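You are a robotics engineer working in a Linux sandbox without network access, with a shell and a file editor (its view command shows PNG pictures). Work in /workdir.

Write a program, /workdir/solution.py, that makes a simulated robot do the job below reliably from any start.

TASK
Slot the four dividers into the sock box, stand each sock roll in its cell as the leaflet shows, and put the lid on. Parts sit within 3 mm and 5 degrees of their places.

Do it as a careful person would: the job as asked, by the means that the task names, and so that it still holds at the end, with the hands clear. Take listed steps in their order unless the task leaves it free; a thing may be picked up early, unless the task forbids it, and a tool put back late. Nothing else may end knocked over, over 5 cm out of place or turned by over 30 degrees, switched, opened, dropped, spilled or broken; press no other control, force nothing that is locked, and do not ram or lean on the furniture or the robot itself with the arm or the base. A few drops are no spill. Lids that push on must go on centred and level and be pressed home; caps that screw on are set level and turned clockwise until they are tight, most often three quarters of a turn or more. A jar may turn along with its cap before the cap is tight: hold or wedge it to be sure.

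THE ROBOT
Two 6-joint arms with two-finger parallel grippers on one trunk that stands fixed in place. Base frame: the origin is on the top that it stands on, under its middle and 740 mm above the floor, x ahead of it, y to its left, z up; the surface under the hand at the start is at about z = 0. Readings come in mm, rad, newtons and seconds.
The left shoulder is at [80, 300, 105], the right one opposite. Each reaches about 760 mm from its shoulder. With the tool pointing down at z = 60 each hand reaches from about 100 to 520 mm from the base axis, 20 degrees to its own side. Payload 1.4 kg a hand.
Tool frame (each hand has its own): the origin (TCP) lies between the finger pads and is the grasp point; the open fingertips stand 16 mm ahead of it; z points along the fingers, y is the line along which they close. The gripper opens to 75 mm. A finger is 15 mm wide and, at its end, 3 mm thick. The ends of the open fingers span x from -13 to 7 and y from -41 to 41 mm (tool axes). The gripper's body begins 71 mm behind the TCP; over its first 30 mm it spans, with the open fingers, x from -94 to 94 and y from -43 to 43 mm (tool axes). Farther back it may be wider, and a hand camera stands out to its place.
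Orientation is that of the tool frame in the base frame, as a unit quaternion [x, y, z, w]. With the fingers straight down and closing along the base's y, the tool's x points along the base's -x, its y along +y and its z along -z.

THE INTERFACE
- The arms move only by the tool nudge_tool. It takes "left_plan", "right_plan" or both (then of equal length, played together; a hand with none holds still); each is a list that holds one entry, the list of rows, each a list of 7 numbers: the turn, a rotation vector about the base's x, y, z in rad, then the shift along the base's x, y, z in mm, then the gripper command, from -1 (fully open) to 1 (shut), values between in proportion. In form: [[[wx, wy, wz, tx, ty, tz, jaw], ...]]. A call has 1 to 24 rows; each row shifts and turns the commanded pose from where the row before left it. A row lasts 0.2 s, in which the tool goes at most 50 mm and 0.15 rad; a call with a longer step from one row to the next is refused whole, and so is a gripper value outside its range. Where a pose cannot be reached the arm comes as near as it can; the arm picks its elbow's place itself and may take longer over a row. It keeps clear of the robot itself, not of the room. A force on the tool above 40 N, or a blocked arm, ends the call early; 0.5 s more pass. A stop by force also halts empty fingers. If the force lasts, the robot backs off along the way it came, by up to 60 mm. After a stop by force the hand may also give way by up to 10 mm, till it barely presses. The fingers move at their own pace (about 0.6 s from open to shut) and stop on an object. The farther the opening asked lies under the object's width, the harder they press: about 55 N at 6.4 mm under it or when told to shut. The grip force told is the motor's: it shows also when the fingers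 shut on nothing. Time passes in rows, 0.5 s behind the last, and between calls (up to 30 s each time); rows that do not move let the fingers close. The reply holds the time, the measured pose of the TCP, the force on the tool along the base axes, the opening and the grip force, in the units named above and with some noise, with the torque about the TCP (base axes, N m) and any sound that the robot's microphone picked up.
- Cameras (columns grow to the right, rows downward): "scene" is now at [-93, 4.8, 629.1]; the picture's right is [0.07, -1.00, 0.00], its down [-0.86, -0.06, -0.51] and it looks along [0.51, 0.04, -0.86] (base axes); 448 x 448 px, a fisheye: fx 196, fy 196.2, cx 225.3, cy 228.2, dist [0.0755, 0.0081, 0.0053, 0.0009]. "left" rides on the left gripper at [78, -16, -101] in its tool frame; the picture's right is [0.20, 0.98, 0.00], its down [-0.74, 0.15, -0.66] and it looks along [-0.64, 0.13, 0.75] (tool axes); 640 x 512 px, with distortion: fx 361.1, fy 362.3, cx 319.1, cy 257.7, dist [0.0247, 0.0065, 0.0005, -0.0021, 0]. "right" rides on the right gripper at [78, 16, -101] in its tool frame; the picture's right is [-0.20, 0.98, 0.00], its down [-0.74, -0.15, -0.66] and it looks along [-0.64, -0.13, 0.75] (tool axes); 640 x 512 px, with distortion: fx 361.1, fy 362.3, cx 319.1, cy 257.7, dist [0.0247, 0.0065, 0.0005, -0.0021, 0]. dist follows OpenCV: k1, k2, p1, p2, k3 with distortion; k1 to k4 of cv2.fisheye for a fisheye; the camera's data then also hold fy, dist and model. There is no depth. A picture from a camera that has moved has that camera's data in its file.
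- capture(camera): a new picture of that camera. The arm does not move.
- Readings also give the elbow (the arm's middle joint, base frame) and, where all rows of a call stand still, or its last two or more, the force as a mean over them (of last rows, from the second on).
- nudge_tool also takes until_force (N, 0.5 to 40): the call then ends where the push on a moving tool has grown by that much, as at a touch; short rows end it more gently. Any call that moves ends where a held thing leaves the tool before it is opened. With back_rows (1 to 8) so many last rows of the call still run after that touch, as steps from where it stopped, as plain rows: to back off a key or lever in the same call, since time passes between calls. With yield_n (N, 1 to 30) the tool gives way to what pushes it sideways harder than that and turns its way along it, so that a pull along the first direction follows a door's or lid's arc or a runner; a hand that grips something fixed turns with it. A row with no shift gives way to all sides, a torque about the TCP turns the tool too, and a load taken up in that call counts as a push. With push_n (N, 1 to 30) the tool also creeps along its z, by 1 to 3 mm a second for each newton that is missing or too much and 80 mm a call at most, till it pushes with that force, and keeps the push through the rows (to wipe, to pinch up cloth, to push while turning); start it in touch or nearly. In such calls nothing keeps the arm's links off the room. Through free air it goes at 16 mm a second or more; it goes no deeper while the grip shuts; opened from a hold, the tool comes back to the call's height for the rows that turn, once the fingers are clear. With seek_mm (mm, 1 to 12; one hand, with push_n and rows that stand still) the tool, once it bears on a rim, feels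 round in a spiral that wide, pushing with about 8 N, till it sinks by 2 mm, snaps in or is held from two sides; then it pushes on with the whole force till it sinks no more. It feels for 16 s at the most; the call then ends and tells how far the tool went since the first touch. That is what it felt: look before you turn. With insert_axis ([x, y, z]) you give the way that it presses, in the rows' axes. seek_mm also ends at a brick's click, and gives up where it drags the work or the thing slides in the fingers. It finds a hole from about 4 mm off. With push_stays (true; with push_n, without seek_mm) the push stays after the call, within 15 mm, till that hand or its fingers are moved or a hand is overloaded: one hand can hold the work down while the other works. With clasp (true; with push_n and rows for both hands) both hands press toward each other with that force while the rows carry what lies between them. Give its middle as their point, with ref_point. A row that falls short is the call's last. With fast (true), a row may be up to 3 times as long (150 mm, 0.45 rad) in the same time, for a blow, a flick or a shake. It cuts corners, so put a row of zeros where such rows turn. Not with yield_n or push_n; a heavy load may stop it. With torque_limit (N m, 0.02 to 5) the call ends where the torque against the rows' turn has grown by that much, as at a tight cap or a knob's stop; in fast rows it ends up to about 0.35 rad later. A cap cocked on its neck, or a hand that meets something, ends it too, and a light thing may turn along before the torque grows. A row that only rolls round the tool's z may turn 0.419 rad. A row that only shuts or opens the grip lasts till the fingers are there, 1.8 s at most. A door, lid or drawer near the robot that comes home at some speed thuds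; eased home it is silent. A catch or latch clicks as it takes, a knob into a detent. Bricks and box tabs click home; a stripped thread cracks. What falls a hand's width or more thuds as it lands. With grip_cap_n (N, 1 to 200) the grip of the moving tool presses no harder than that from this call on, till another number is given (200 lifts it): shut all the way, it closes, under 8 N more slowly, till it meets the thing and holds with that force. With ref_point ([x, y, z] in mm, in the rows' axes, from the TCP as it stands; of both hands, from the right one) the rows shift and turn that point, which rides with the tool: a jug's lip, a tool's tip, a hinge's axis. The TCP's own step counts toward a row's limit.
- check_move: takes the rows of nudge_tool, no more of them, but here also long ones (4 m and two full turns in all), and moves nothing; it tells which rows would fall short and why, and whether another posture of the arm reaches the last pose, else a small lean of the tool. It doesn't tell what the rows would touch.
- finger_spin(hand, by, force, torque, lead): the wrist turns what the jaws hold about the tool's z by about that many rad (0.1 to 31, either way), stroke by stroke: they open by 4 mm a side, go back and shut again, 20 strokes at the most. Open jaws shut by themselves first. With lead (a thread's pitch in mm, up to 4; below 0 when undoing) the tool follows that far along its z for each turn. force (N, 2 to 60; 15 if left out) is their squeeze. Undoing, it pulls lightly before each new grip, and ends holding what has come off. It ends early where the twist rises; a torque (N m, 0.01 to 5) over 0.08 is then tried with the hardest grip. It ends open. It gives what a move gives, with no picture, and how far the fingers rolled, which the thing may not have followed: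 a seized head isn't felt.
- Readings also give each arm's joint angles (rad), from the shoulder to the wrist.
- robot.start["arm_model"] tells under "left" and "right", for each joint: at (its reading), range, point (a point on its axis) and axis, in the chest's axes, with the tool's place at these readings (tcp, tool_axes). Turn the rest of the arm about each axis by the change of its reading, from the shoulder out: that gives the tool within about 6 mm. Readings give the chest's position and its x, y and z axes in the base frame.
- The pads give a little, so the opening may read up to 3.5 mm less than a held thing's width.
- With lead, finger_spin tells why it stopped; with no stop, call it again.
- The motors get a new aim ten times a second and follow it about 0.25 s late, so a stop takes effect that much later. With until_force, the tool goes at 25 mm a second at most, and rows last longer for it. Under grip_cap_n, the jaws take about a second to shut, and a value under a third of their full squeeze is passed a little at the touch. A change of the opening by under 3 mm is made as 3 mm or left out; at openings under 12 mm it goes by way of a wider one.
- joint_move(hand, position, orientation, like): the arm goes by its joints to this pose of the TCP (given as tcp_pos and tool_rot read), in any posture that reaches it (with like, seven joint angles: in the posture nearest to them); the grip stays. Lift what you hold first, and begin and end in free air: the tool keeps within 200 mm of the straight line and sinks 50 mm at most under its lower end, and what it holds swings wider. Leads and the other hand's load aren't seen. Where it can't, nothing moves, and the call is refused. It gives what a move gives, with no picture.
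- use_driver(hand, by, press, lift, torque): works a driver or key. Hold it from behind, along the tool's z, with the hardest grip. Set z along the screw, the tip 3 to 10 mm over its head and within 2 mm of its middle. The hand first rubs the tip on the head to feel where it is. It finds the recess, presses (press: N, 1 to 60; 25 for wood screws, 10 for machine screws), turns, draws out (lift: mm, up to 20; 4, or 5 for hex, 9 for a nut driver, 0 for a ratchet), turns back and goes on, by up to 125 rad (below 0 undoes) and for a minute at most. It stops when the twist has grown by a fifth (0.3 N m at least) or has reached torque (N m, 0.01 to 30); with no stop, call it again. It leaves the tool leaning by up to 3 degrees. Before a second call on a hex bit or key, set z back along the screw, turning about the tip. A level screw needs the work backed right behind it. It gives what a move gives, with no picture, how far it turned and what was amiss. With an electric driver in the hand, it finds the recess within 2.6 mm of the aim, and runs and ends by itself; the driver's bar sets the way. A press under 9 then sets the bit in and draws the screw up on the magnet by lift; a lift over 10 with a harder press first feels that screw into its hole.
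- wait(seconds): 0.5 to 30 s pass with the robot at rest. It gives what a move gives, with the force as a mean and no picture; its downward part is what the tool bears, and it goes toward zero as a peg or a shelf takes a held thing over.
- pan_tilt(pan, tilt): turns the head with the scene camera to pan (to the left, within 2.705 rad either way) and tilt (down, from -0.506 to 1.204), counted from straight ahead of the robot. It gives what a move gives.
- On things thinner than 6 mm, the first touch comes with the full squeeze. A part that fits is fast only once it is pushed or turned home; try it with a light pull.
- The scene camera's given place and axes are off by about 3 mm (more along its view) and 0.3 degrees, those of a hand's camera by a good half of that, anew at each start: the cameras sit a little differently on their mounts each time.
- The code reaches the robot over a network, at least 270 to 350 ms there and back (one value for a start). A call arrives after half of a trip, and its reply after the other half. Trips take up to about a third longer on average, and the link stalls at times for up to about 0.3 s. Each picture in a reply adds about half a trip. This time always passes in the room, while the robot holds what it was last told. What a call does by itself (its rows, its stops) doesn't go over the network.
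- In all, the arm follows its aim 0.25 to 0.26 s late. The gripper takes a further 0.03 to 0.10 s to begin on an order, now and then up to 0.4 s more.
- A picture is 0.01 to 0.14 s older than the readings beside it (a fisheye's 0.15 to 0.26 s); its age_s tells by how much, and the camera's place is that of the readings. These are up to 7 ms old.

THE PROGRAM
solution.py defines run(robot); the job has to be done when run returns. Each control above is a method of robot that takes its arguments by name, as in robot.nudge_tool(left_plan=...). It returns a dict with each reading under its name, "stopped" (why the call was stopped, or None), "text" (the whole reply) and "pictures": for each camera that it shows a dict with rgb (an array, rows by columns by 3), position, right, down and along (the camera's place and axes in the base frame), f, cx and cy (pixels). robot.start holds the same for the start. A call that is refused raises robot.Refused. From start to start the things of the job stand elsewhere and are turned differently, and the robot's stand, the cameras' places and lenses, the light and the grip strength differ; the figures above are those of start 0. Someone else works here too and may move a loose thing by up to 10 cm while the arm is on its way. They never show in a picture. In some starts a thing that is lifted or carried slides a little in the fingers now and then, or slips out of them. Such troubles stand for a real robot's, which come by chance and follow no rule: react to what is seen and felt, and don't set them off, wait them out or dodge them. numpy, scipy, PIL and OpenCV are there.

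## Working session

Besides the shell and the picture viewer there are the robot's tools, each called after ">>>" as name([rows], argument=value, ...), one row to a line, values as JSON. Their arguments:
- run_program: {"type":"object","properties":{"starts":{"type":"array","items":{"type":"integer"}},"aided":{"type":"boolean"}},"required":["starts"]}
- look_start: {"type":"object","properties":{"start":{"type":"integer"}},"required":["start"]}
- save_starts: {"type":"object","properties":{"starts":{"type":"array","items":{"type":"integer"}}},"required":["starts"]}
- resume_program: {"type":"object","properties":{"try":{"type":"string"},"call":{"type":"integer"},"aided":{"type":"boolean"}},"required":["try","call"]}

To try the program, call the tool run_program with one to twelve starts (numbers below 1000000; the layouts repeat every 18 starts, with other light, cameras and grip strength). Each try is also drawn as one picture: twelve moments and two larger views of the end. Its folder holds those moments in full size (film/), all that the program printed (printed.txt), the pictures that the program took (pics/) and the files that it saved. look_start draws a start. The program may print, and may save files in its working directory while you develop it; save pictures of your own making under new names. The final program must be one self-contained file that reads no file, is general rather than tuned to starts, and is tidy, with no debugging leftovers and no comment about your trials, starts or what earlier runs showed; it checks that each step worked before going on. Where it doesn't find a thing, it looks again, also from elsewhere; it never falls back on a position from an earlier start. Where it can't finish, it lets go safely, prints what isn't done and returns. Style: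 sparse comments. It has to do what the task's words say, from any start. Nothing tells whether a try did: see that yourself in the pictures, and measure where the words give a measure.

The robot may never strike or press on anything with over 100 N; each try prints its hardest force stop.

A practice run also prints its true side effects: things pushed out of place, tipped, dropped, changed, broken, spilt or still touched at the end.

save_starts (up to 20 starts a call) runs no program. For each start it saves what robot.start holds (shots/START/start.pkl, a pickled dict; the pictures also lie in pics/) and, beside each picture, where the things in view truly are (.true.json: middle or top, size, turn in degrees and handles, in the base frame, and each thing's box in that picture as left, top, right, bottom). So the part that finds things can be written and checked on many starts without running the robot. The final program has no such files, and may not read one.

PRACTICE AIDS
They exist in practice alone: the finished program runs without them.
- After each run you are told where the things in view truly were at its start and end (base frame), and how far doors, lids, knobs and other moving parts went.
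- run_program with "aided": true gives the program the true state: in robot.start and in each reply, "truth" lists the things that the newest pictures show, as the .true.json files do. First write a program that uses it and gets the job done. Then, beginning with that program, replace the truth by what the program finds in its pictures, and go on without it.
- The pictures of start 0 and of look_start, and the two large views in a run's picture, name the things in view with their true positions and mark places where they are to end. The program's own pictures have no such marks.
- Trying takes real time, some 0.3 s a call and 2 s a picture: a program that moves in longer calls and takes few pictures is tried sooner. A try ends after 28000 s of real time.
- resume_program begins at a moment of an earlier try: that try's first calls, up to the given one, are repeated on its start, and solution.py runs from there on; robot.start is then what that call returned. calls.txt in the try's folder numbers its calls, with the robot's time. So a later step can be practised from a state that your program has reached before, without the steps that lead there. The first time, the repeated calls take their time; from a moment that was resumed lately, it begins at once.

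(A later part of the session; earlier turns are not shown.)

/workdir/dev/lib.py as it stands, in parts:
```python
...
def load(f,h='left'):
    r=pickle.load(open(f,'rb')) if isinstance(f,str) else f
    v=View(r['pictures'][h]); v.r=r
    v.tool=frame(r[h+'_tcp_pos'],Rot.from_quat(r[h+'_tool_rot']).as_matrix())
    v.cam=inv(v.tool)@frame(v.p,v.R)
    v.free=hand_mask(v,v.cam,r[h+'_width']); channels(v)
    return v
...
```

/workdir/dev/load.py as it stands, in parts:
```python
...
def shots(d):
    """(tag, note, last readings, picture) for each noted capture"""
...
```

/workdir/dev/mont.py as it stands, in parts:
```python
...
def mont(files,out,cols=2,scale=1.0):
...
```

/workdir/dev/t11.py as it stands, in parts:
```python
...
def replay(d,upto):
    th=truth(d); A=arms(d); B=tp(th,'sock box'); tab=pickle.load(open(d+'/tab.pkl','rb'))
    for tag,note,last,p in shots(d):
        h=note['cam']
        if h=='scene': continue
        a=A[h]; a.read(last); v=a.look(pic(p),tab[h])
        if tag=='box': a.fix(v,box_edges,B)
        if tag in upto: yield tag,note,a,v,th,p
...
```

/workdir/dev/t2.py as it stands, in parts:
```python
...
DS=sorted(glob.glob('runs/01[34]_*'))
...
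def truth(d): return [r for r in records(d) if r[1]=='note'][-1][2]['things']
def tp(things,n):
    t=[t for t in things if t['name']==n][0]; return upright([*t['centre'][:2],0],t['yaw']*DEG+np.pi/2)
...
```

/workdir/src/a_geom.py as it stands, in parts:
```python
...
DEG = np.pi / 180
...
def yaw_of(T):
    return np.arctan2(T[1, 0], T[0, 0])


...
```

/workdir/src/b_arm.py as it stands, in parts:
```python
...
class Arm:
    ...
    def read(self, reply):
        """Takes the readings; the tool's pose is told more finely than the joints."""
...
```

```bash
cd /workdir && cat src/c_view.py src/d_find.py
```

```text
# ---------------------------------------------------------------- pictures

class View:
    """A picture with its lens; T is the camera's frame."""

    def __init__(self, picture, table=100.0):
        self.rgb = cv2.GaussianBlur(np.asarray(picture['rgb'], np.float32), (0, 0), 0.6) + 4
        self.size = np.array(self.rgb.shape[1::-1])
        self.f, self.c = np.array([picture['f'], picture.get('fy', picture['f'])]), np.array([picture['cx'], picture['cy']])
        self.k = np.r_[picture.get('dist', []), np.zeros(5)]
        self.fisheye = picture.get('model') == 'fisheye'
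        self.T = frame(picture['position'], Rot.from_matrix(np.array([picture[a] for a in ('right', 'down', 'along')]).T).as_matrix())
        self.free = np.ones(self.rgb.shape[:2], np.uint8)
        self.balance(table)

    def balance(self, table):
        """Measures colours against the table's: tone holds the logs of brightness, red to green and blue to green."""
        r, g, b = np.moveaxis(self.rgb / np.float32(table), -1, 0)
        self.light = (r + g + 0.5 * b) / 2.5
        self.channels = np.stack([r - b, self.light, 4 * r - 5.8 * g + 1.8 * b], -1)
        self.tone = np.log(np.stack([np.cbrt(r * g * b), r / g, b / g], -1))
        warm = self.tone[..., 1] - self.tone[..., 2]
        self.wood = np.clip((warm - 0.25) / 0.25, 0, 1) * (self.tone[..., 1] < 0.75 * warm) * (self.tone[..., 1] > 0.1)

    def pixels(self, P):
        """Pixels of points in the camera's frame."""
        x, y, z = np.moveaxis(P, -1, 0)
        k = self.k
        if self.fisheye:
            r = np.hypot(x, y) + 1e-9
            t = np.minimum(np.arctan2(r, z), 1.5)
            s = t * np.polyval([*k[3::-1], 1], t * t) / r
            return np.stack([x * s, y * s], -1) * self.f + self.c
        z = np.maximum(z, 0.3 * np.hypot(x, y) + 1e-6)
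        x, y = x / z, y / z
        r2 = x * x + y * y
        s = np.polyval([k[4], k[1], k[0], 1], np.minimum(r2, 2))
        return np.stack([x * s + 2 * k[2] * x * y + k[3] * (r2 + 2 * x * x), y * s + 2 * k[3] * x * y + k[2] * (r2 + 2 * y * y)], -1) * self.f + self.c

    def project(self, P):
        return self.pixels(apply(inv(self.T), P))

    def at(self, image, uv):
        flat = uv.reshape(-1, uv.shape[-2], 2).astype(np.float32)
        return cv2.remap(image, flat, None, cv2.INTER_LINEAR).reshape(uv.shape[:-1] + image.shape[2:])

    def sample(self, image, P):
        """An image's values at points of the room, and whether these are in sight."""
        uv = self.project(P)
        return self.at(image, uv), self.at(self.free, uv) > 0

    def hide(self, P, pad=3):
        """Marks the outline of points in the camera's frame as covered."""
        hull = cv2.convexHull(np.clip(self.pixels(P), -9999, 9999).round().astype(np.int32))
        cv2.fillConvexPoly(self.free, hull, 0)
        cv2.polylines(self.free, [hull], True, 0, 2 * pad + 1)

    def cover(self, solids, pad=1):
        for solid in solids:
            self.hide(apply(inv(self.T), solid.hull()), pad)


WARM, LIGHT, RED, ANY = range(4)  # oak is the warmest thing in sight, walnut the reddest


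def edge(a, b, side, channel, step=5.0, weight=1.0):
    """Rows of point, tangent, the side on which the channel is higher, that channel and a weight."""
    a, b = np.asarray(a, float), np.asarray(b, float)
    n = max(1, round(np.linalg.norm(b - a) / step))
    return np.c_[a + np.outer((np.arange(n) + 0.5) / n, b - a), np.tile([*unit(b - a), *side, channel, weight], (n, 1))]


def sides(half):
    """Outward normal, tangent, distance and half length of a rectangle's sides."""
    return [(s * u, t, a, b) for u, t, (a, b) in ((X, Y, half), (Y, X, half[::-1])) for s in (1, -1)]


def profiles(view, E, T, reach):
    """Contrast across each edge point in sight, and how its pixel moves across the edge with a twist of T."""
    P = apply(T, E[:, :3])
    uv = view.pixels(P)
    keep = (P[:, 2] > 20) & (uv > 3).all(1) & (uv < view.size - 4).all(1)
    E, P, uv = E[keep], P[keep], uv[keep]
    if not len(E):
        return E, uv, np.zeros((0, 2 * reach + 1)), np.zeros(0, bool), np.zeros((0, 6))
    t = unit(view.pixels(P + E[:, 3:6] @ T[:3, :3].T) - uv)
    n = t @ [[0, 1], [-1, 0]]
    n *= np.where(((view.pixels(P + E[:, 6:9] @ T[:3, :3].T) - uv) * n).sum(1) < 0, -1, 1)[:, None]
    across = uv[:, None] + np.arange(-reach - 1, reach + 2)[:, None] * n[:, None]
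    value = sum(view.at(view.channels, across + s * t[:, None]) for s in (-2, 0, 2)) / 3
    g = (value[:, 2:] - value[:, :-2]) / (uniform_filter1d(value[..., 1], 9, axis=1)[:, 1:-1, None] + 0.1)
    g = np.choose(E[:, 9:10].astype(int), [*np.moveaxis(g, 2, 0), np.linalg.norm(g[..., :2], axis=2)])
    free = view.at(view.free, across[:, 1:-1]) > 0
    J = np.stack([((view.pixels(apply(T @ twist(d), E[:, :3])) - uv) * n).sum(1) / d.sum() for d in np.diag([1e-4] * 3 + [0.02] * 3)], 1)
    return E, uv, g * free, free.all(1), J


class Fit:
    """Fits a model's edges, from the frame T with the covariance C; model(eye) lists the edges seen from eye."""

    def __init__(self, view, model, T, C, search=50):
        self.T, self.C, self.hits, self.share, self.strain, self.good = T, C, 0, 0.0, 0.0, False
        start, prior, d = inv(view.T) @ T, np.linalg.inv(C), np.zeros(6)

        def look(reach):
            T = start @ twist(d)
            return profiles(view, model(inv(T)[:3, 3]), T, reach)

        if search:
            E, _, g, _, J = look(search)
            if len(E) < 8:
                return
            rng, S, strength = np.random.default_rng(0), 1.5 * C, np.tanh(np.maximum(g, 0) / 0.1).astype(np.float32)
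            for blur in np.geomspace(max(search / 8, 1.5), 1, 8):
                soft = cv2.GaussianBlur(strength, (0, 1), blur) * np.sqrt(blur) * E[:, 10:11]
                D = rng.multivariate_normal(d, S, 1200, method='cholesky')
                k = np.clip((D @ J.T).round().astype(int) + search, 0, 2 * search)
                best = D[np.argsort(0.5 * ((D @ prior) * D).sum(1) - soft[np.arange(len(E)), k].sum(1))[:60]]
                d, S = best[:20].mean(0), 1.3 * np.cov(best.T) + 1e-4 * C
        for reach in (2, 2, 2) if view.fisheye else (6, 4, 3, 3, 2):
            E, uv, g, free, J = look(reach + 1)
            if free.sum() < 8:
                return
            k = 1 + np.argmax(g[:, 1:-1] * np.exp(-0.25 * np.linspace(-1, 1, 2 * reach + 1) ** 2), 1)
            a, b, c = (g[np.arange(len(g)), k + i] for i in (-1, 0, 1))
            good = free & (b > 0.025) & (b >= np.maximum(a, c))
            off = k - reach - 1 + np.clip(0.5 * (a - c) / np.minimum(a - 2 * b + c, -1e-6), -0.5, 0.5)
            step = np.zeros(6)
            for _ in range(6):
                w = good * E[:, 10] * np.minimum(b / 0.1, 1) ** 2 / (1 + ((off - J @ step) / (0.3 * reach)) ** 2) ** 2 / 0.8 ** 2
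                H = J.T @ (J * w[:, None])
                step = np.linalg.solve(H + prior, J.T @ (w * off) - prior @ d)
            d = untwist(twist(d) @ twist(step))
        self.edges, self.uv, self.free, self.hit = E, uv, free, good & (np.abs(off - J @ step) < 1)
        self.T, self.C, self.d, self.H = T @ twist(d), np.linalg.inv(H + prior), d, H
        self.pull = (H + prior) @ d
        self.hits, self.share, self.strain = self.hit.sum(), self.hit.sum() / free.sum(), d @ prior @ d


# ---------------------------------------------------------------- finding things

# Tones of the socks, as View.tone measures them.
SOCKS = {'black': (-0.8, 0.02, 0.02), 'grey': (-0.02, 0.01, 0.0), 'white': (0.45, 0.03, -0.04),
         'blue': (-0.31, -0.28, 0.43), 'green': (-0.41, -0.4, -0.34), 'teal': (-0.27, -0.62, 0.01),
         'red': (-0.41, 0.79, -0.04), 'yellow': (0.0, 0.17, -0.87), 'pink': (0.22, 0.38, 0.11)}
MAP_X, MAP_Y = np.arange(-240, 960, 4.0), np.arange(-640, 1000, 4.0)
MAP = grid(MAP_X, MAP_Y).reshape(len(MAP_X), len(MAP_Y), 2)


def level(P, z):
    return np.concatenate([P[..., :2], np.full(P.shape[:-1] + (1,), z)], -1)


def outline(half, z, step=12.0):
    return np.concatenate([edge(u * a - t * b + z * Z, u * a + t * b + z * Z, u, 0, step)[:, :3] for u, t, a, b in sides(half)])


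def match(view, image, inside, outside, yaws=(0.0,), hidden=0.5):
    """For each yaw, a map of the table: the image's mean at a shape's inside points less that at its outside points."""
    points = np.r_[inside, outside]
    weights = np.r_[np.full(len(inside), 1 / len(inside)), np.full(len(outside), -1 / len(outside))]
    half = int(np.linalg.norm(points[:, :2], axis=1).max() / 4) + 1
    score = np.zeros((len(yaws), *MAP.shape[:2]), np.float32)
    for z in np.unique(points[:, 2]):
        value, free = view.sample(image, level(MAP, z))
        plane, on = np.float32((value - hidden) * free), points[:, 2] == z
        for k, yaw in enumerate(yaws):
            kernel = np.zeros((2 * half + 1,) * 2, np.float32)
            np.add.at(kernel, tuple(((points[on] @ rot(Z * yaw).T)[:, :2] / 4).round().astype(int).T + half), weights[on])
            score[k] += cv2.filter2D(plane, -1, kernel, borderType=cv2.BORDER_CONSTANT)
    return score


def best_match(score, yaws):
    k, i, j = np.unravel_index(score.argmax(), score.shape)
    return upright([*MAP[i, j], 0], yaws[k]), score.max()


def flat(turn, shift, rise=0.5):
    """Covariance for a thing that stands on the table."""
    return np.diag(np.array([0.1 * DEG, 0.1 * DEG, turn * DEG, shift, shift, rise]) ** 2)


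def levelled(T, z=0.0):
    return upright([T[0, 3], T[1, 3], z], yaw_of(T))


def box_outline(eye):
    return np.concatenate([edge(u * a - t * (b - 5) + Z * z, u * a + t * (b - 5) + Z * z, -u, WARM, 8)
                           for u, t, a, b in sides(BOX) for z in [RIM if eye @ u < a else 0]])


def find_box(view):
    yaws = np.arange(-90, 90, 4) * DEG
    T, score = best_match(match(view, view.wood, np.r_[outline(BOX - 7, 0), outline(BOX - 7, RIM), outline(BOX / 2, RIM)],
                                np.r_[outline(BOX + 45, 0), outline(BOX + 25, RIM)], yaws), yaws)
    fit = Fit(view, box_outline, T, flat(3, 8), 8)
    if score > 0.4 and fit.share > 0.5:
        T = levelled(fit.T)
        return T if T[:3, 0] @ T[:3, 3] > 0 else T @ upright([0, 0, 0], np.pi)


def frame_edges(half, bar, z):
    """Both borders of a wooden frame's lit top."""
    return np.concatenate([edge(u * (a - d) - t * (b - d - 3) + Z * z, u * (a - d) + t * (b - d - 3) + Z * z, u * s, LIGHT)
                           for u, t, a, b in sides(half) for d, s in ((0, -1), (bar, 1))])


def lid_edges(eye):
    """The lid's frame has its origin under the plug."""
    return frame_edges(BOX, LID_BAR, LID_TOP)


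def find_lid(view):
    yaws = np.arange(-90, 90, 3) * DEG
    T, score = best_match(match(view, view.wood, outline(BOX - LID_BAR / 2, LID_TOP),
                                np.r_[outline(BOX - 35, LID_TOP), outline(BOX + 14, LID_TOP)], yaws), yaws)
    fit = Fit(view, lid_edges, T, flat(2, 5), 4)
    if score > 0.35 and fit.share > 0.4:
        return levelled(fit.T)


def sheet_edges(eye):
    """The leaflet's frame has its origin at the middle of its lower edge, z up the sheet and y to its left."""
    w, h = SHEET[0] / 2, SHEET[1]
    return np.r_[edge(-Y * w, Y * w, Z, LIGHT), edge(Z * h - Y * w, Z * h + Y * w, -Z, LIGHT),
                 edge(Y * w, Y * w + Z * h, -Y, LIGHT), edge(-Y * w, Z * h - Y * w, Y, LIGHT)]


def find_sheet(view, box):
    lean = frame(R=rot(Y * SHEET_LEAN))
    inside = apply(lean, np.r_[grid([0], np.arange(-200, 201, 20), [9]), grid([0], [-203, 203], [40, 80, 120])])
    outside = np.r_[grid([-12], np.arange(-200, 201, 20), [0]), apply(lean, grid([0], [-222, 222], [9, 40, 80, 120]))]
    yaws = yaw_of(box) + np.arange(-40, 41, 2) * DEG
    score = match(view, np.clip((view.light - 1.1) / 0.4, 0, 1) * (view.wood < 0.5), inside, outside, yaws)
    T, score = best_match(score * (apply(inv(box), level(MAP, 0))[..., 0] > BOX[0]), yaws)
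    C = adjoint(inv(lean)) @ flat(1.5, 5) @ adjoint(inv(lean)).T + np.diag([0, 2 * DEG, 0, 0, 0, 0]) ** 2
    fit = Fit(view, sheet_edges, T @ lean, C, 6)
    if score > 0.4:
        return fit.T


def box_edges(eye):
    E = []
    for u, t, a, b in sides(BOX):
        E.append(edge(u * a - t * (b - 3) + Z * RIM, u * a + t * (b - 3) + Z * RIM, -u, WARM if eye @ u < a else LIGHT))
        E.append(edge(u * (a - WALL) - t * (b - 10) + Z * RIM, u * (a - WALL) + t * (b - 10) + Z * RIM, u, LIGHT))
    return np.concatenate(E)


def spirals(view, T, reach):
    """Centres, scores and tones of the socks' spirals in the plane of T, the best first."""
    x, y = np.mgrid[-19:20, -19:20]
    r, angle = np.hypot(x, y), np.arctan2(y, x)
    window = np.clip((18 - r) / 3, 0, 1) * np.clip(r / 3, 0, 1)
    window /= window.sum()
    wave = np.exp(1j * (r * 2 * np.pi / SPIRAL - angle))
    sectors = window * np.maximum(np.cos(angle - np.arange(8)[:, None, None] * np.pi / 4), 0) ** 2 * 4
    axis = np.arange(-reach - 19, reach + 20)
    tone, free = view.sample(view.tone, apply(T, grid(axis, axis, [0])).reshape(len(axis), len(axis), 3))
    detail = np.clip(tone[..., 0] - cv2.GaussianBlur(tone[..., 0], (0, 0), 2.5), -0.15, 0.15) * free
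    power, seen = (fftconvolve(a, window, 'valid') for a in (detail ** 2, free * 1.0))
    answer = fftconvolve(detail, (window * wave)[::-1, ::-1], 'valid')
    score = np.abs(answer) / np.sqrt(power + 0.015 ** 2) * (seen > 0.8)
    found = []
    for i, j in np.argwhere((score == maximum_filter(score, 35)) & (score > 0.3)):
        if min(i, j) > 0 and max(i, j) < 2 * reach:
            patch = np.s_[i:i + 39, j:j + 39]
            fine = [0.5 * (a - c) / (a - 2 * b + c) for a, b, c in (score[i - 1:i + 2, j], score[i, j - 1:j + 2])]
            match = (sectors * detail[patch] * (wave * np.conj(answer[i, j])).real).sum((1, 2)) / abs(answer[i, j])
            even = np.sort(match / np.sqrt((sectors * detail[patch] ** 2).sum((1, 2)) + 0.015 ** 2))[:4].mean()
            if even > 0.2:
                found.append((apply(T, np.r_[np.array([i, j]) - reach + fine, 0]), even, np.median(tone[patch][(r < 17) & free[patch]], 0)))
    return sorted(found, key=lambda f: -f[1])


def tone_gap(tone, name):
    """How far a tone lies from a sock's, in standard deviations."""
    want = np.array(SOCKS[name])
    return np.linalg.norm((tone - want) / np.r_[0.2, np.full(2, 0.04 + 0.1 * np.linalg.norm(want[1:]))], axis=-1)


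def table_top(view, limit, known):
    """A map of the table: the hull of its grey within a limiting map, and of what is known to stand on it."""
    tone, free = view.sample(view.tone, level(MAP, 0))
    grey = np.uint8((np.abs(tone) < [0.3, 0.05, 0.05]).all(-1) & free & limit)
    _, label, stats, _ = cv2.connectedComponentsWithStats(cv2.erode(grey, np.ones((7, 7))))
    hull = cv2.convexHull(cv2.findNonZero(np.uint8((label == 1 + stats[1:, 4].argmax()) | known)))
    return cv2.erode(cv2.fillConvexPoly(np.zeros_like(grey), hull, 1), np.ones((5, 5))) > 0


def spot_roll(view, name, allowed):
    """The likeliest place of a roll in the scene picture, and a score. Grey shows by its shaded foot, white by its top."""
    shade = view.tone[..., 0]
    plain = (np.abs(view.tone[..., 1:]) < 0.09).all(-1)
    bare = plain & (np.abs(shade + 0.12) < 0.33)
    if name == 'grey':
        around = cv2.medianBlur(np.uint8(np.clip(128 + 100 * shade, 0, 255)), 31) / 100 - 1.28
        like = np.clip(cv2.GaussianBlur(np.abs(shade - around), (0, 0), 1.5) / 0.15, 0, 1) * plain * (np.abs(shade + 0.2) < 0.45)
    else:
        lit = view.tone + np.clip(SOCKS[name][0] - shade, 0, 0.1 if name == 'white' else 0.7)[..., None] * X
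        like = np.clip(3.5 - tone_gap(lit, name), 0, 1) * ~bare
    heights = {'grey': (-8, 12), 'white': (52, 64)}.get(name, (4, 32, 60))
    inside = np.concatenate([ring(r, z, 8) for r in (8, 17) for z in heights])
    score = match(view, np.float32(np.maximum(like, 0.15 * ~bare)), inside, np.r_[ring(42, heights[0]), ring(42, heights[-1])], hidden=0.2)
    T, score = best_match(score * allowed, [0])
    return T[:3, 3], score


def divider_edges(kind, step=5.0):
    """The divider's frame has its origin at the middle of its lower edge."""
    half, channel = LENGTH[kind] / 2, WARM if kind == 'long' else RED

    def model(eye):
        E = []
        for s in (1, -1):
            E.append(edge([2 - half, s * PLATE / 2, TALL], [half - 2, s * PLATE / 2, TALL], -s * Y, channel, step))
            E.append(edge([s * half, -0.5, TALL], [s * half, 0.5, TALL], -s * X, channel, weight=4))
            for t in (1, -1):
                corner = np.array([s * half, t * PLATE / 2, 0])
                if (eye[0] * s > half) != (eye[1] * t > PLATE / 2):
                    E.append(edge(corner + 3 * Z, corner + (TALL - 3) * Z, [-s, -t, 0], WARM, step, 0.5))
        return np.concatenate(E)
    return model


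def find_dividers(views, T, clear):
    """Kinds and frames of the dividers that stand about the frame T, roughly along its x, where clear(points) holds."""
    along, across, slopes = np.arange(-260, 261, 2.0), np.arange(-220, 221.0), np.arange(-0.5, 0.5, 0.008)
    ridges, tones = [], []
    for z in TALL + np.array([0, 4, 8]):
        P = apply(T, grid(along, across, [z])).reshape(len(along), len(across), 3)
        total = count = tone = 0
        for view in views:
            value, free = view.sample(view.channels, P)
            value = cv2.GaussianBlur(value, (0, 0), 0.7, sigmaY=1.5)
            beside = np.maximum(np.roll(value, 4, 1), np.roll(value, -4, 1))
            ridge = (value - beside)[..., [WARM, RED]].max(-1) / (value[..., LIGHT] + 0.2)
            free = cv2.erode(np.uint8(free), np.ones((3, 9)))
            total += free * (np.clip(ridge / 0.12, 0, 1) * (value[..., WARM] > 0.2 * value[..., LIGHT]) * clear(P) - 0.35)
            count, tone = count + free, tone + value * free[..., None]
        ridges.append(np.float32(total / np.maximum(count, 1)))
        tones.append(tone)
    found = []
    while len(found) < 6:
        best = (0,)
        for k, ridge in enumerate(ridges):
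            for slope in slopes:
                straight = cv2.warpAffine(ridge, np.array([[1, 2 * slope, along[0] * slope], [0, 1, 0]]), ridge.shape[::-1], flags=17)
                sums = np.cumsum(straight, 0)
                sums = sums[110:] - sums[:-110]
                i, j = np.unravel_index(sums.argmax(), sums.shape)
                best = max(best, (sums[i, j], k, slope, i, j))
        if best[0] < 20:
            break
        _, k, slope, i, j = best
        line = np.arange(len(along)), np.clip(j + along * slope, 0, len(across) - 1).round().astype(int)
        tone = (tones[k][line] * np.maximum(ridges[k][line], 0)[:, None])[i:i + 110].sum(0)
        kind = 'short' if tone[RED] > tone[WARM] else 'long'
        n = round(LENGTH[kind] / 2 / np.hypot(1, slope))
        sums = np.convolve(ridges[k][line], np.ones(n), 'same')
        x = np.average(along, weights=np.exp(sums - sums.max()))
        found.append((kind, T @ upright([x, across[j] + x * slope, 4 * k], np.arctan(slope))))
        for ridge in ridges:
            ridge[(np.abs(across - across[j] - along[:, None] * slope) < 10) & (np.abs(along - x) < n + 30)[:, None]] = -0.35
    return found


def read_panel(view, sheet):
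    """The leaflet's view from above: names of the rolls by cell, back row first and from the left."""
    fit = Fit(view, sheet_edges, sheet, spread(2, 8), 40)
    discs = PANEL + grid([0], [0], [24.5, 0, -24.5])[:, None] + grid([0], [29.3, 0, -29.3], [0])
    tone, free = view.sample(view.tone, apply(fit.T, discs.reshape(9, 1, 3) + ring(5.5, 0)[:, ::-1]))
    tone = np.median(tone, 1) - [np.median(tone[..., 0]) + 0.15, 0.05, -0.08]
    cost = np.array([tone_gap(tone / 0.65, name) for name in SOCKS]).T
    cells, names = linear_sum_assignment(cost ** 2)
    if fit.share > 0.5 and free.all() and cost[cells, names].max() < 5:
        return [list(SOCKS)[k] for k in names]
```

```bash
cd /workdir && cat dev/x2.py dev/rec.py dev/load.py dev/env.py dev/t2.py dev/t20.py dev/replay.py dev/t11.py
```

```text
def aimed(arm, P, yaw, lean, dist, angle):
    T = tool_at([0, 0, 0], yaw, lean)
    return shifted(T, P - apply(T, np.array([78, -16 * arm.side, -101]) + dist * np.array([-np.sin(angle), 0.1 * arm.side, np.cos(angle)])))

def run(robot):
    np.set_printoptions(precision=1, suppress=True, linewidth=200)
    robot = Recorder(robot)
    L, R = (Arm(robot, n, np.array([0, 0, 105.])) for n in ('left', 'right'))
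    mast = Solid(frame([-60, 0, 300], rot(-Y * 0.2)), [0, 0, 330], 45)
    seen = {}
    def snap(c, tag, **kw):
        r = robot.capture(camera=c); robot.note(tag, cam=c, **kw)
        for t in r['truth']:
            if not any(np.linalg.norm(np.array(t['centre']) - u['centre']) < 5 and u['name'] == t['name'] for u in seen.values()):
                seen[len(seen)] = t
    def park(arm, t=1, az=115):
        q = arm.raised[t].copy(); q[0] = -az * DEG
        arm.travel(q, solids())
    def place(t): return upright([*t['centre'][:2], 0], t['yaw'] * DEG)
    def solids(skip=None):
        S = [mast]
        for t in seen.values():
            T, n = place(t), t['name']
            if t is skip: continue
            if 'roll' in n: S.append(post(t['centre'], 24, 64))
            elif 'divider' in n: S.append(Solid(T, [129, 2, 56]))
            elif 'lid' in n: S += [Solid(T, [137, 116, 12]), post(t['centre'], 14, 35)]
            elif 'box' in n: S.append(Solid(T, [137, 116, 80]))
            elif 'leaflet' in n: S.append(Solid(T @ upright([0, 0, 0], 90 * DEG) @ frame([-96, 0, 0], rot(Y * 27 * DEG)) @ frame([50, 0, 148]), [50, 210, 150])); S.append(Solid(T @ frame([0, 85 + 500, 0]), [3000, 500, 3000]))
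        return S
    for t in robot.start['truth']: seen[len(seen)] = t
    for t in (2, 4):
        park(L, t, 125); park(R, t, 125)
        robot.pan_tilt(pan=0.3, tilt=1.0); snap('scene', 'park%d' % t)
    def get(n): return [t for t in seen.values() if t['name'] == n or (n in ('roll', 'divider') and n in t['name'])]
    print(sorted(t['name'] for t in seen.values()))
    def visit(arm, cands, tag, room=12, **kw):
        cost = np.array([c for c, T in cands]); q = arm.solve([T for c, T in cands])
        ok = arm.kin.margin(q) > 0.06
        ok[ok] = arm.clearance(q[ok], solids()) > room if ok.any() else []
        if not ok.any(): print('no pose', tag, kw); return False
        k = np.argmin(np.where(ok, cost, 1e9))
        try: arm.travel(q[k], solids())
        except Trouble as e: print(tag, e); return False
        snap(arm.name, tag, **kw); return True
    def az(arm, P): return np.arctan2(*(np.array(P) - arm.kin.base)[1::-1])
    B = place(get('sock box')[0]) @ upright([0, 0, 0], 90 * DEG)
    def view(arm, P, yaw, dist, angle, tag, **kw):
        return visit(arm, [(abs(dy) + abs(l - 10) * 0.5 + abs(k - 1) * 100, aimed(arm, P, yaw + dy * DEG, l * DEG, dist * k, angle * DEG)) for dy in range(-60, 61, 10) for l in range(0, 46, 5) for k in (0.8, 0.9, 1, 1.1, 1.25)], tag, **kw)
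    P = apply(B, [0, 0, 80])
    for dy in (50, -5, -60): view(L, P, az(L, P) + dy * DEG, 280, 26, 'box')
    S = place(get('leaflet')[0]) @ upright([0, 0, 0], 90 * DEG) @ frame([-96, 0, 0], rot(Y * 27 * DEG))
    P = apply(S, [0, -150, 70]); view(L, P, yaw_of(S), 300, 20, 'leaflet')
    D = get('divider'); ax = B[:3, 1]; yaw = yaw_of(B) + 90 * DEG
    P = np.mean([t['centre'] for t in D], 0) * [1, 1, 0] + [0, 0, 50]
    view(L, P - 40 * ax, yaw, 270, 25, 'dividers')
    L.opening = 75
    for t in D:
        y = yaw + wrap(t['yaw'] * DEG - yaw, np.pi); u = rot(Z * y) @ X
        half = 129 if 'long' in t['name'] else 108
        G = np.array(t['centre']) - u * (half - 60) + Z * (12 + 55)
        visit(L, [(l, tool_at(G, y, l * DEG)) for l in range(0, 41, 5)], 'divider', truth=t)
    L.opening = 60
    t = get('sock box lid')[0]; P = np.array(t['centre']) * [1, 1, 0]
    view(L, P + 10 * Z, az(L, P), 330, 25, 'lidfar', truth=t)
    visit(L, [(l + abs(dy) * 0.2, tool_at(P + 80 * Z - rot(Z * (az(L, P) + dy * DEG)) @ X * 45, az(L, P) + dy * DEG, l * DEG)) for l in range(0, 46, 5) for dy in (-20, 0, 20)], 'lid', truth=t)
    left = []
    for arm in (L, R):
        arm.opening = 75
        for t in sorted(get('roll'), key=lambda t: -t['centre'][1]):
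            P = np.array(t['centre']) * [1, 1, 0]
            if any(t is u for u in left) or np.linalg.norm(P - arm.kin.base) > (500 if arm is L else 620): continue
            if visit(arm, [(l + abs(dy) * 0.1, tool_at(P + 125 * Z - rot(Z * (az(arm, P) + dy * DEG)) @ X * 25, az(arm, P) + dy * DEG, l * DEG)) for l in range(0, 46, 5) for dy in range(-90, 91, 30)], 'roll', truth=t):
                left.append(t)
        if arm is L:
            park(L, 2)
            P = apply(B, [0, -60, 80]); view(R, P, az(R, P), 320, 26, 'box')
    print('rolls', len(left))
    robot.note('all', things=list(seen.values()))
import pickle as _pickle, os as _os, time as _time


class Recorder:
    def __init__(self, robot):
        self._robot, self._n = robot, 0
        self.start = robot.start
        self._f = open('rec.pkl', 'wb')
        self._put('start', {}, robot.start)

    def _put(self, name, kw, r):
        r = dict(r)
        r['pictures'] = {c: {k: v for k, v in p.items() if k != 'rgb'} for c, p in (r.get('pictures') or {}).items()}
        _pickle.dump((self._n, name, kw, r), self._f)
        self._f.flush()

    def note(self, what, **kw):
        _pickle.dump((self._n, 'note', dict(what=what, **kw), {}), self._f)
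        self._f.flush()

    def __getattr__(self, name):
        f = getattr(self._robot, name)
        if not callable(f) or isinstance(f, type):
            return f

        def call(**kw):
            self._n += 1
            r = f(**kw)
            self._put(name, kw, r)
            return r
        return call
import pickle,glob,cv2,numpy as np
def records(d):
    out=[]
    with open(d+'/rec.pkl','rb') as f:
        while True:
            try: out.append(pickle.load(f))
            except (EOFError,pickle.UnpicklingError): break
    files={c:sorted(glob.glob(d+'/pics/*_%s.png'%c),key=lambda f:int(f.split('/')[-1].split('_')[0])) for c in ('scene','left','right')}
    for n,name,kw,r in out:
        for c,p in r.get('pictures',{}).items():
            p['file']=files[c].pop(0) if files[c] else None
    return out
def pic(p):
    return dict(p,rgb=np.ascontiguousarray(cv2.imread(p['file'])[...,::-1]))
def shots(d):
    """(tag, note, last readings, picture) for each noted capture"""
    R=records(d); last=R[0][3]; out=[]; p=None; truth=None
    for n,name,kw,r in R:
        if 'left_tcp_pos' in r: last=r
        if name=='capture': p=r['pictures'][kw['camera']]; truth=r.get('truth')
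        if name=='note' and 'cam' in kw: out.append((kw['what'],dict(kw,seen=truth),last,p))
    return out
import sys,glob,pickle,json,time
sys.path.insert(0,'/workdir/dev')
for _f in sorted(glob.glob('/workdir/src/[a-y]_*.py')): exec(compile(open(_f).read(),_f,'exec'))
from load import *
from mont import mont
from zoom import zoom
np.set_printoptions(precision=2,suppress=True,linewidth=190)
exec(open('/workdir/dev/env.py').read())
DS=sorted(glob.glob('runs/01[34]_*'))
def scene(d,k=1):
    tag,note,last,p=shots(d)[k]
    v=View(pic(p))
    t,ok=v.sample(v.rgb,grid(np.arange(60,260,8),np.arange(-200,150,8),[0])); v.balance(np.median(t,0)); v.last=last
    return v
def truth(d): return [r for r in records(d) if r[1]=='note'][-1][2]['things']
def tp(things,n):
    t=[t for t in things if t['name']==n][0]; return upright([*t['centre'][:2],0],t['yaw']*DEG+np.pi/2)
def dif(A,B): return 'none' if A is None else '%s %5.1f'%((A-B)[:3,3].round(1),wrap(yaw_of(A)-yaw_of(B),np.pi)/DEG)
if __name__=='__main__':
  for d in DS:
    th=truth(d); v=scene(d,int(sys.argv[1])); t0=time.time()
    B=find_box(v); Ld=find_lid(v); S=find_sheet(v,B)
    print(d[-2:],'box',dif(B,tp(th,'sock box')),'lid',dif(Ld,tp(th,'sock box lid')),'sheet',dif(S,tp(th,'leaflet')@frame([-94,0,0])),'%.1f'%(np.arctan2(-S[2,0],S[2,2])/DEG),'t %.1f'%(time.time()-t0))
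exec(open('/workdir/dev/replay.py').read())
ims=[]
for d in DS[int(sys.argv[1])::2]:
    th=truth(d); v=scene(d); A=arms(d)
    for a in A.values(): a.read(v.last); v.cover(a.body())
    v.cover(MAST)
    B=find_box(v); Ld=find_lid(v); S=find_sheet(v,B)
    P=level(MAP,0); top=table_top(v,apply(inv(B),P)[...,0]<(inv(B)@S)[0,3]+100,np.min([block(T,BOX,RIM).gap(P) for T in (B,Ld)],0)<40)
    v.cover([block(B,BOX,RIM),block(Ld,BOX,LID_TOP),Solid(S@frame([0,0,SHEET[1]/2]),[0,*SHEET/2])])
    P=level(MAP,0)
    allowed=(block(B,BOX,RIM).gap(P+Z*40)>20)&top
    o=d[-2:]; t0=time.time()
    im=draw(v)
    for u in v.project(P[top&~(cv2.erode(np.uint8(top),np.ones((3,3)))>0)]): cv2.circle(im,tuple(int(x) for x in u),0,(0,255,255))
    for n in sorted(SOCKS,key=lambda n:n=='grey'):
        p,s=spot_roll(v,n,allowed); t=[t for t in th if t['name'].startswith(n)][0]
        e=np.linalg.norm(p[:2]-t['centre'][:2]); o+=' %s %.2f %3.0f%s'%(n[:3],s,e,'!' if e>25 else ' ')
        if s>0.25: v.cover([post(p,32,70)],2)
        cv2.circle(im,tuple(int(x) for x in v.project(np.array([p+32*Z]))[0]),3,(0,0,255) if e>25 else (0,255,0),1)
    print(o,'%.1f'%(time.time()-t0)); ims.append(im[100:400,30:420])
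mont(ims,'/tmp/m%s.png'%sys.argv[1],3,1.6)
exec(open('/workdir/dev/t2.py').read().split("if __name__")[0])
class Fake: pass
def arms(d):
    r=Fake(); r.start=dict(records(d)[0][3]); r.start['pictures']={c:pic(p) for c,p in r.start['pictures'].items()}
    return {h:Arm(r,h,np.array([0,0,105.])) for h in ('left','right')}
def table_colour(v,th):
    P=grid(np.arange(-50,750,6),np.arange(-350,900,6),[0])
    c,ok=v.sample(v.rgb,P); c=c[ok]
    g=c[(np.abs(np.log(c[:,0]/c[:,2]))<0.35)&(np.abs(np.log(c[:,0]/c[:,1]))<0.2)]
    return g
def draw(v,F=None,gamma=0.8):
    im=(255*(np.clip(v.rgb[...,::-1],0,255)/255)**gamma).astype(np.uint8).copy(); im[v.free==0]=im[v.free==0]//2+np.uint8([40,0,0])
    for f in (F if isinstance(F,list) else [F]):
      if f is not None and hasattr(f,'uv'):
        for u,hh,vv in zip(f.uv,f.hit,f.free):
            if vv: cv2.circle(im,tuple(int(x) for x in u.round()),1,(0,255,0) if hh else (0,0,255),-1)
    return im
exec(open('/workdir/dev/replay.py').read())
def replay(d,upto):
    th=truth(d); A=arms(d); B=tp(th,'sock box'); tab=pickle.load(open(d+'/tab.pkl','rb'))
    for tag,note,last,p in shots(d):
        h=note['cam']
        if h=='scene': continue
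        a=A[h]; a.read(last); v=a.look(pic(p),tab[h])
        if tag=='box': a.fix(v,box_edges,B)
        if tag in upto: yield tag,note,a,v,th,p
if __name__=='__main__':
  ims=[]
  for d in DS[1:5]:
    for tag,note,a,v,th,p in replay(d,('lidfar',)):
        T=tp(th,'sock box lid'); Ad=adjoint(inv(T)@v.T)
        F=Fit(v,lid_edges,T,flat(1,5)+Ad@v.C@Ad.T,30)
        im=cv2.resize(cv2.imread(p['file'])[:290],None,fx=1.5,fy=1.5,interpolation=cv2.INTER_CUBIC)
        for u,hh,vv in zip(F.uv,F.hit,F.free):
            if vv: cv2.circle(im,tuple(int(x) for x in ((u+.5)*1.5-.5).round()),1,(0,255,0) if hh else (0,0,255),-1)
        ims.append(im)
  mont(ims,'/tmp/m.png',2)
```

View /workdir/start0/pics/000_scene.png

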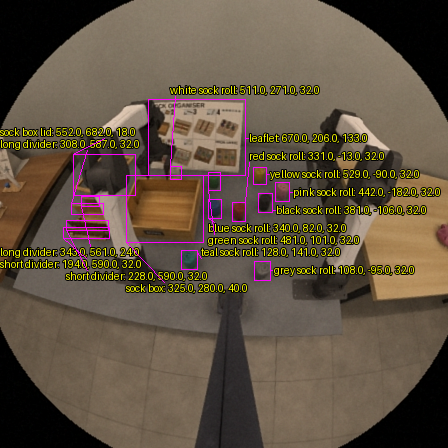

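```bash
cd /workdir && ls shots | head -50; python3 - <<'E'
import json
t=json.load(open('shots/0/pics/000_scene.true.json')) if __import__('os').path.exists('shots/0/pics/000_scene.true.json') else None
import glob
print(glob.glob('shots/0/*'), glob.glob('shots/0/pics/*'))
for x in (t if isinstance(t,list) else t.items()): print(x)
E
ls runs; ls runs/014_start27 | head -30
```

```text
0
1
10
11
12
13
14
15
16
17
2
3
4
5
6
7
8
9
['shots/0/start.pkl', 'shots/0/pics'] ['shots/0/pics/000_scene.png', 'shots/0/pics/000_left.json', 'shots/0/pics/000_left.png', 'shots/0/pics/000_scene.json', 'shots/0/pics/000_scene.true.json', 'shots/0/pics/000_right.true.json', 'shots/0/pics/000_right.png', 'shots/0/pics/000_left.true.json', 'shots/0/pics/000_right.json']
('time_s', 0.0)
('things', [{'name': 'long divider', 'centre': [343.0, 561.0, 24.0], 'size': [258.0, 4.0, 48.0], 'yaw': -97.0, 'tilt': 0, 'foot_top_z': [0.0, 48.0], 'box': [81, 196, 99, 206]}, {'name': 'short divider', 'centre': [194.0, 590.0, 32.0], 'size': [216.0, 4.0, 48.0], 'yaw': -90.0, 'tilt': 0, 'foot_top_z': [8.0, 56.0], 'box': [63, 227, 109, 238]}, {'name': 'long divider', 'centre': [308.0, 587.0, 32.0], 'size': [258.0, 4.0, 48.0], 'yaw': -90.0, 'tilt': 0, 'foot_top_z': [8.0, 56.0], 'box': [71, 203, 103, 214]}, {'name': 'short divider', 'centre': [228.0, 590.0, 32.0], 'size': [216.0, 4.0, 48.0], 'yaw': -90.0, 'tilt': 0, 'foot_top_z': [8.0, 56.0], 'box': [66, 220, 108, 230]}, {'name': 'black sock roll', 'centre': [381.0, -106.0, 32.0], 'size': [48.0, 48.0, 64.0], 'yaw': 164.0, 'tilt': 0, 'foot_top_z': [0.0, 64.0], 'box': [258, 193, 272, 212]}, {'name': 'grey sock roll', 'centre': [108.0, -95.0, 32.0], 'size': [48.0, 48.0, 64.0], 'yaw': -12.0, 'tilt': 0, 'foot_top_z': [0.0, 64.0], 'box': [254, 261, 270, 280]}, {'name':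 'white sock roll', 'centre': [511.0, 271.0, 32.0], 'size': [48.0, 48.0, 64.0], 'yaw': 48.0, 'tilt': 0, 'foot_top_z': [0.0, 64.0], 'box': [170, 166, 181, 179]}, {'name': 'blue sock roll', 'centre': [340.0, 82.0, 32.0], 'size': [48.0, 48.0, 64.0], 'yaw': 107.0, 'tilt': 0, 'foot_top_z': [0.0, 64.0], 'box': [208, 199, 221, 218]}, {'name': 'green sock roll', 'centre': [481.0, 101.0, 32.0], 'size': [48.0, 48.0, 64.0], 'yaw': -173.0, 'tilt': 0, 'foot_top_z': [0.0, 64.0], 'box': [208, 172, 220, 190]}, {'name': 'teal sock roll', 'centre': [128.0, 141.0, 32.0], 'size': [48.0, 48.0, 64.0], 'yaw': 153.0, 'tilt': 0, 'foot_top_z': [0.0, 64.0], 'box': [181, 250, 197, 269]}, {'name': 'red sock roll', 'centre': [331.0, -13.0, 32.0], 'size': [48.0, 48.0, 64.0], 'yaw': 38.0, 'tilt': 0, 'foot_top_z': [0.0, 64.0], 'box': [232, 202, 245, 221]}, {'name': 'yellow sock roll', 'centre': [529.0, -90.0, 32.0], 'size': [48.0, 48.0, 64.0], 'yaw': 135.0, 'tilt': 0, 'foot_top_z': [0.0, 64.0], 'box': [253, 167, 266, 184]}, {'name': 'pink sock roll', 'centre': [442.0, -182.0, 32.0], 'size': [48.0, 48.0, 64.0], 'yaw': -91.0, 'tilt': 0, 'foot_top_z': [0.0, 64.0], 'box': [275, 182, 289, 201]}, {'name': 'sock box lid', 'centre': [552.0, 682.0, 18.0], 'size': [274.0, 232.0, 35.0], 'yaw': -12.0, 'tilt': 0, 'foot_top_z': [0.0, 35.0], 'box': [73, 154, 135, 195]}, {'name': 'sock box', 'centre': [325.0, 280.0, 40.0], 'size': [274.0, 232.0, 80.0], 'yaw': -90.0, 'tilt': 0, 'foot_top_z': [0.0, 80.0], 'box': [126, 175, 203, 242]}, {'name': 'leaflet', 'centre': [670.0, 206.0, 133.0], 'size': [420.0, 193.0, 265.0], 'yaw': -92.0, 'tilt': 0, 'foot_top_z': [0.0, 265.0], 'box': [148, 99, 245, 175]}])
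002_start1
003_start1
004_start1
005_start2
006_start10
006_start3
007_start1
008_start1
009_start1
010_start1
011_start1
012_start0
012_start16
013_start18
013_start19
013_start20
013_start21
013_start22
013_start23
013_start24
013_start25
013_start26
014_start27
014_start28
014_start29
014_start30
014_start31
014_start32
014_start33
014_start34
014_start35
calls.txt
film
film.png
pics
printed.txt
rec.pkl
solution.py
tab.pkl
```

```bash
cd /workdir && cat > /tmp/a.py <<'E'
exec(open('/workdir/dev/replay.py').read())
d=DS[0]
S=shots(d); print([ (t) for t,_,_,_ in S])
fs=[p['file'] for t,n,l,p in S if t in('box','dividers','divider','lid','roll')][:12]
mont([cv2.imread(f) for f in fs],'/tmp/m.png',4,0.7)
for d in DS:
    th=truth(d); B=tp(th,'sock box')
    o=d[-2:]+' box %s %.0f |'%(B[:2,3],yaw_of(B)/DEG)
    for t in th:
        if 'divider' in t['name']: o+=' %s(%d,%d,%d,%d)'%(t['name'][0],*t['centre'],t['yaw'])
    t=[t for t in th if 'lid' in t['name']][0]; o+=' lid(%d,%d,%d)'%(*t['centre'][:2],t['yaw'])
    print(o)
    print('    ',' '.join('%s(%d,%d)'%(t['name'][:3],*t['centre'][:2]) for t in th if 'roll' in t['name']))
E
python3 /tmp/a.py
```

```text
['park2', 'park4', 'box', 'box', 'box', 'leaflet', 'dividers', 'divider', 'divider', 'divider', 'divider', 'lidfar', 'lid', 'roll', 'roll', 'roll', 'roll', 'roll', 'roll', 'box', 'roll', 'roll', 'roll']
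18 box [325. 280.] 0 | l(343,561,24,-97) s(194,590,32,-90) l(308,587,32,-90) s(228,590,32,-90) lid(552,682,-12)
     bla(381,-106) gre(108,-95) whi(511,271) blu(340,82) gre(481,101) tea(128,141) red(331,-13) yel(529,-90) pin(442,-182)
19 box [325.  80.] 0 | l(324,433,24,-89) s(194,390,32,-90) l(296,390,32,-90) s(228,390,32,-90) lid(481,429,-91)
     bla(116,-93) gre(119,73) whi(563,-268) gre(276,-404) tea(507,100) red(455,-216) yel(357,-210) pin(349,-117) blu(194,-439)
20 box [325. 280.] 0 | l(329,642,24,-87) s(194,590,32,-90) l(296,590,32,-90) s(228,590,32,-90) lid(498,611,85)
     bla(126,54) gre(48,-146) whi(360,61) blu(440,-52) gre(454,94) tea(488,24) red(283,-167) yel(114,172) pin(452,-188)
21 box [325. 180.] 0 | l(169,473,24,-90) s(194,490,32,-90) l(347,468,24,-99) s(228,490,32,-90) lid(568,528,-112)
     bla(142,-233) gre(340,-40) whi(313,-194) blu(100,-55) gre(467,-193) tea(432,-93) red(275,-359) yel(143,26) pin(249,-66)
22 box [325. 280.] 0 | l(351,619,24,-94) s(194,590,32,-90) l(316,610,24,-88) s(228,590,32,-90) lid(550,676,-71)
     bla(95,-62) gre(527,-201) whi(313,-228) blu(132,126) gre(363,11) tea(526,-89) red(494,232) yel(199,-17) pin(290,53)
23 box [325. 180.] 0 | l(132,479,24,-103) s(194,490,32,-90) l(373,509,24,-86) s(228,490,32,-90) lid(556,549,10)
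     bla(490,12) gre(324,-44) whi(512,174) blu(146,-34) gre(383,-206) tea(331,-125) red(484,-106) yel(59,156) pin(463,-284)
24 box [325. 280.] 0 | l(169,593,24,-90) s(194,590,32,-90) l(351,567,24,-95) s(228,590,32,-90) lid(592,621,-176)
     bla(94,-31) gre(463,20) whi(477,-101) blu(160,319) gre(516,-214) tea(120,193) red(343,-145) yel(240,-54) pin(497,97) whi(517,-22)
25 box [325. 280.] 0 | l(262,590,32,-90) s(194,590,32,-90) l(309,568,32,-90) s(228,590,32,-90) lid(522,713,158)
     bla(413,71) gre(378,-121) whi(265,67) blu(106,-84) gre(272,-56) tea(119,194) red(479,-24) yel(86,106) pin(491,173)
26 box [325. 180.] 0 | l(338,477,24,-84) s(194,490,32,-90) l(296,490,32,-90) s(228,490,32,-90) lid(550,552,140)
     bla(336,-89) gre(95,-78) whi(442,-179) blu(357,-320) gre(345,-240) tea(515,141) red(515,-17) yel(306,-9) pin(143,84)
27 box [325. 280.] 0 | l(157,593,24,-84) s(194,590,32,-90) l(296,589,32,-90) s(228,590,32,-90) lid(459,595,-83)
     bla(338,-117) gre(256,-130) whi(483,-50) blu(191,-43) gre(391,-8) tea(347,85) red(167,89) yel(370,-226) pin(504,179)
28 box [325. 280.] 0 | l(330,601,24,-84) s(194,590,32,-90) l(296,590,32,-90) s(228,590,32,-90) lid(536,694,162)
     bla(172,91) gre(272,-90) whi(435,-2) blu(200,-3) gre(348,-252) tea(332,36) red(497,181) yel(474,-131) pin(63,-155)
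29 box [325. 230.] 0 | l(346,539,24,-84) s(194,540,32,-90) l(296,540,32,-90) s(228,540,32,-90) lid(524,545,85)
     bla(185,2) gre(143,143) whi(492,205) blu(276,24) gre(426,-205) tea(264,-136) red(127,-218) yel(86,-90) pin(425,-120)
30 box [325. 180.] 0 | l(262,490,32,-90) s(194,490,32,-90) l(157,491,24,-92) s(228,490,32,-90) lid(590,507,84)
     bla(293,-5) gre(362,-195) whi(464,2) blu(386,-300) gre(521,-259) tea(246,-116) red(498,267) yel(329,-96) pin(494,-117)
31 box [325. 280.] 0 | l(138,542,24,-95) s(194,590,32,-90) l(334,623,24,-84) s(228,590,32,-90) lid(578,638,-139)
     bla(237,-58) gre(111,-71) whi(446,74) blu(360,-131) gre(581,-108) tea(212,85) red(492,152) yel(328,50) pin(490,-241)
32 box [325. 230.] 0 | l(262,540,32,-90) s(194,540,32,-90) l(304,535,32,-85) s(228,540,32,-90) lid(517,628,34)
     bla(76,-110) gre(108,81) whi(369,-121) blu(201,4) gre(487,-216) tea(387,-12) red(503,192) yel(204,-86) pin(482,115)
33 box [325.  80.] 0 | l(157,405,24,-86) s(194,390,32,-90) l(336,369,24,-91) s(228,390,32,-90) lid(527,430,100)
     bla(296,-205) gre(606,-298) whi(316,-321) blu(460,-338) gre(460,-131) tea(243,-108) red(503,113) yel(26,-136) pin(159,70)
34 box [357. 180.] -45 | l(532,444,32,-135) s(484,492,32,-135) l(613,428,24,-119) s(508,468,32,-135) lid(783,250,-20)
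     bla(108,87) gre(-61,-71) whi(288,-30) blu(364,-90) gre(221,-79) tea(201,-198) red(565,136) yel(20,169) pin(123,-160)
35 box [325. 280.] 0 | l(262,580,32,-90) s(194,590,32,-90) l(327,594,24,-91) s(228,590,32,-90) lid(490,688,-83)
     bla(296,-39) gre(218,-90) whi(502,199) blu(370,-199) gre(493,-82) tea(267,93) red(385,24) yel(145,239) pin(80,97)
```

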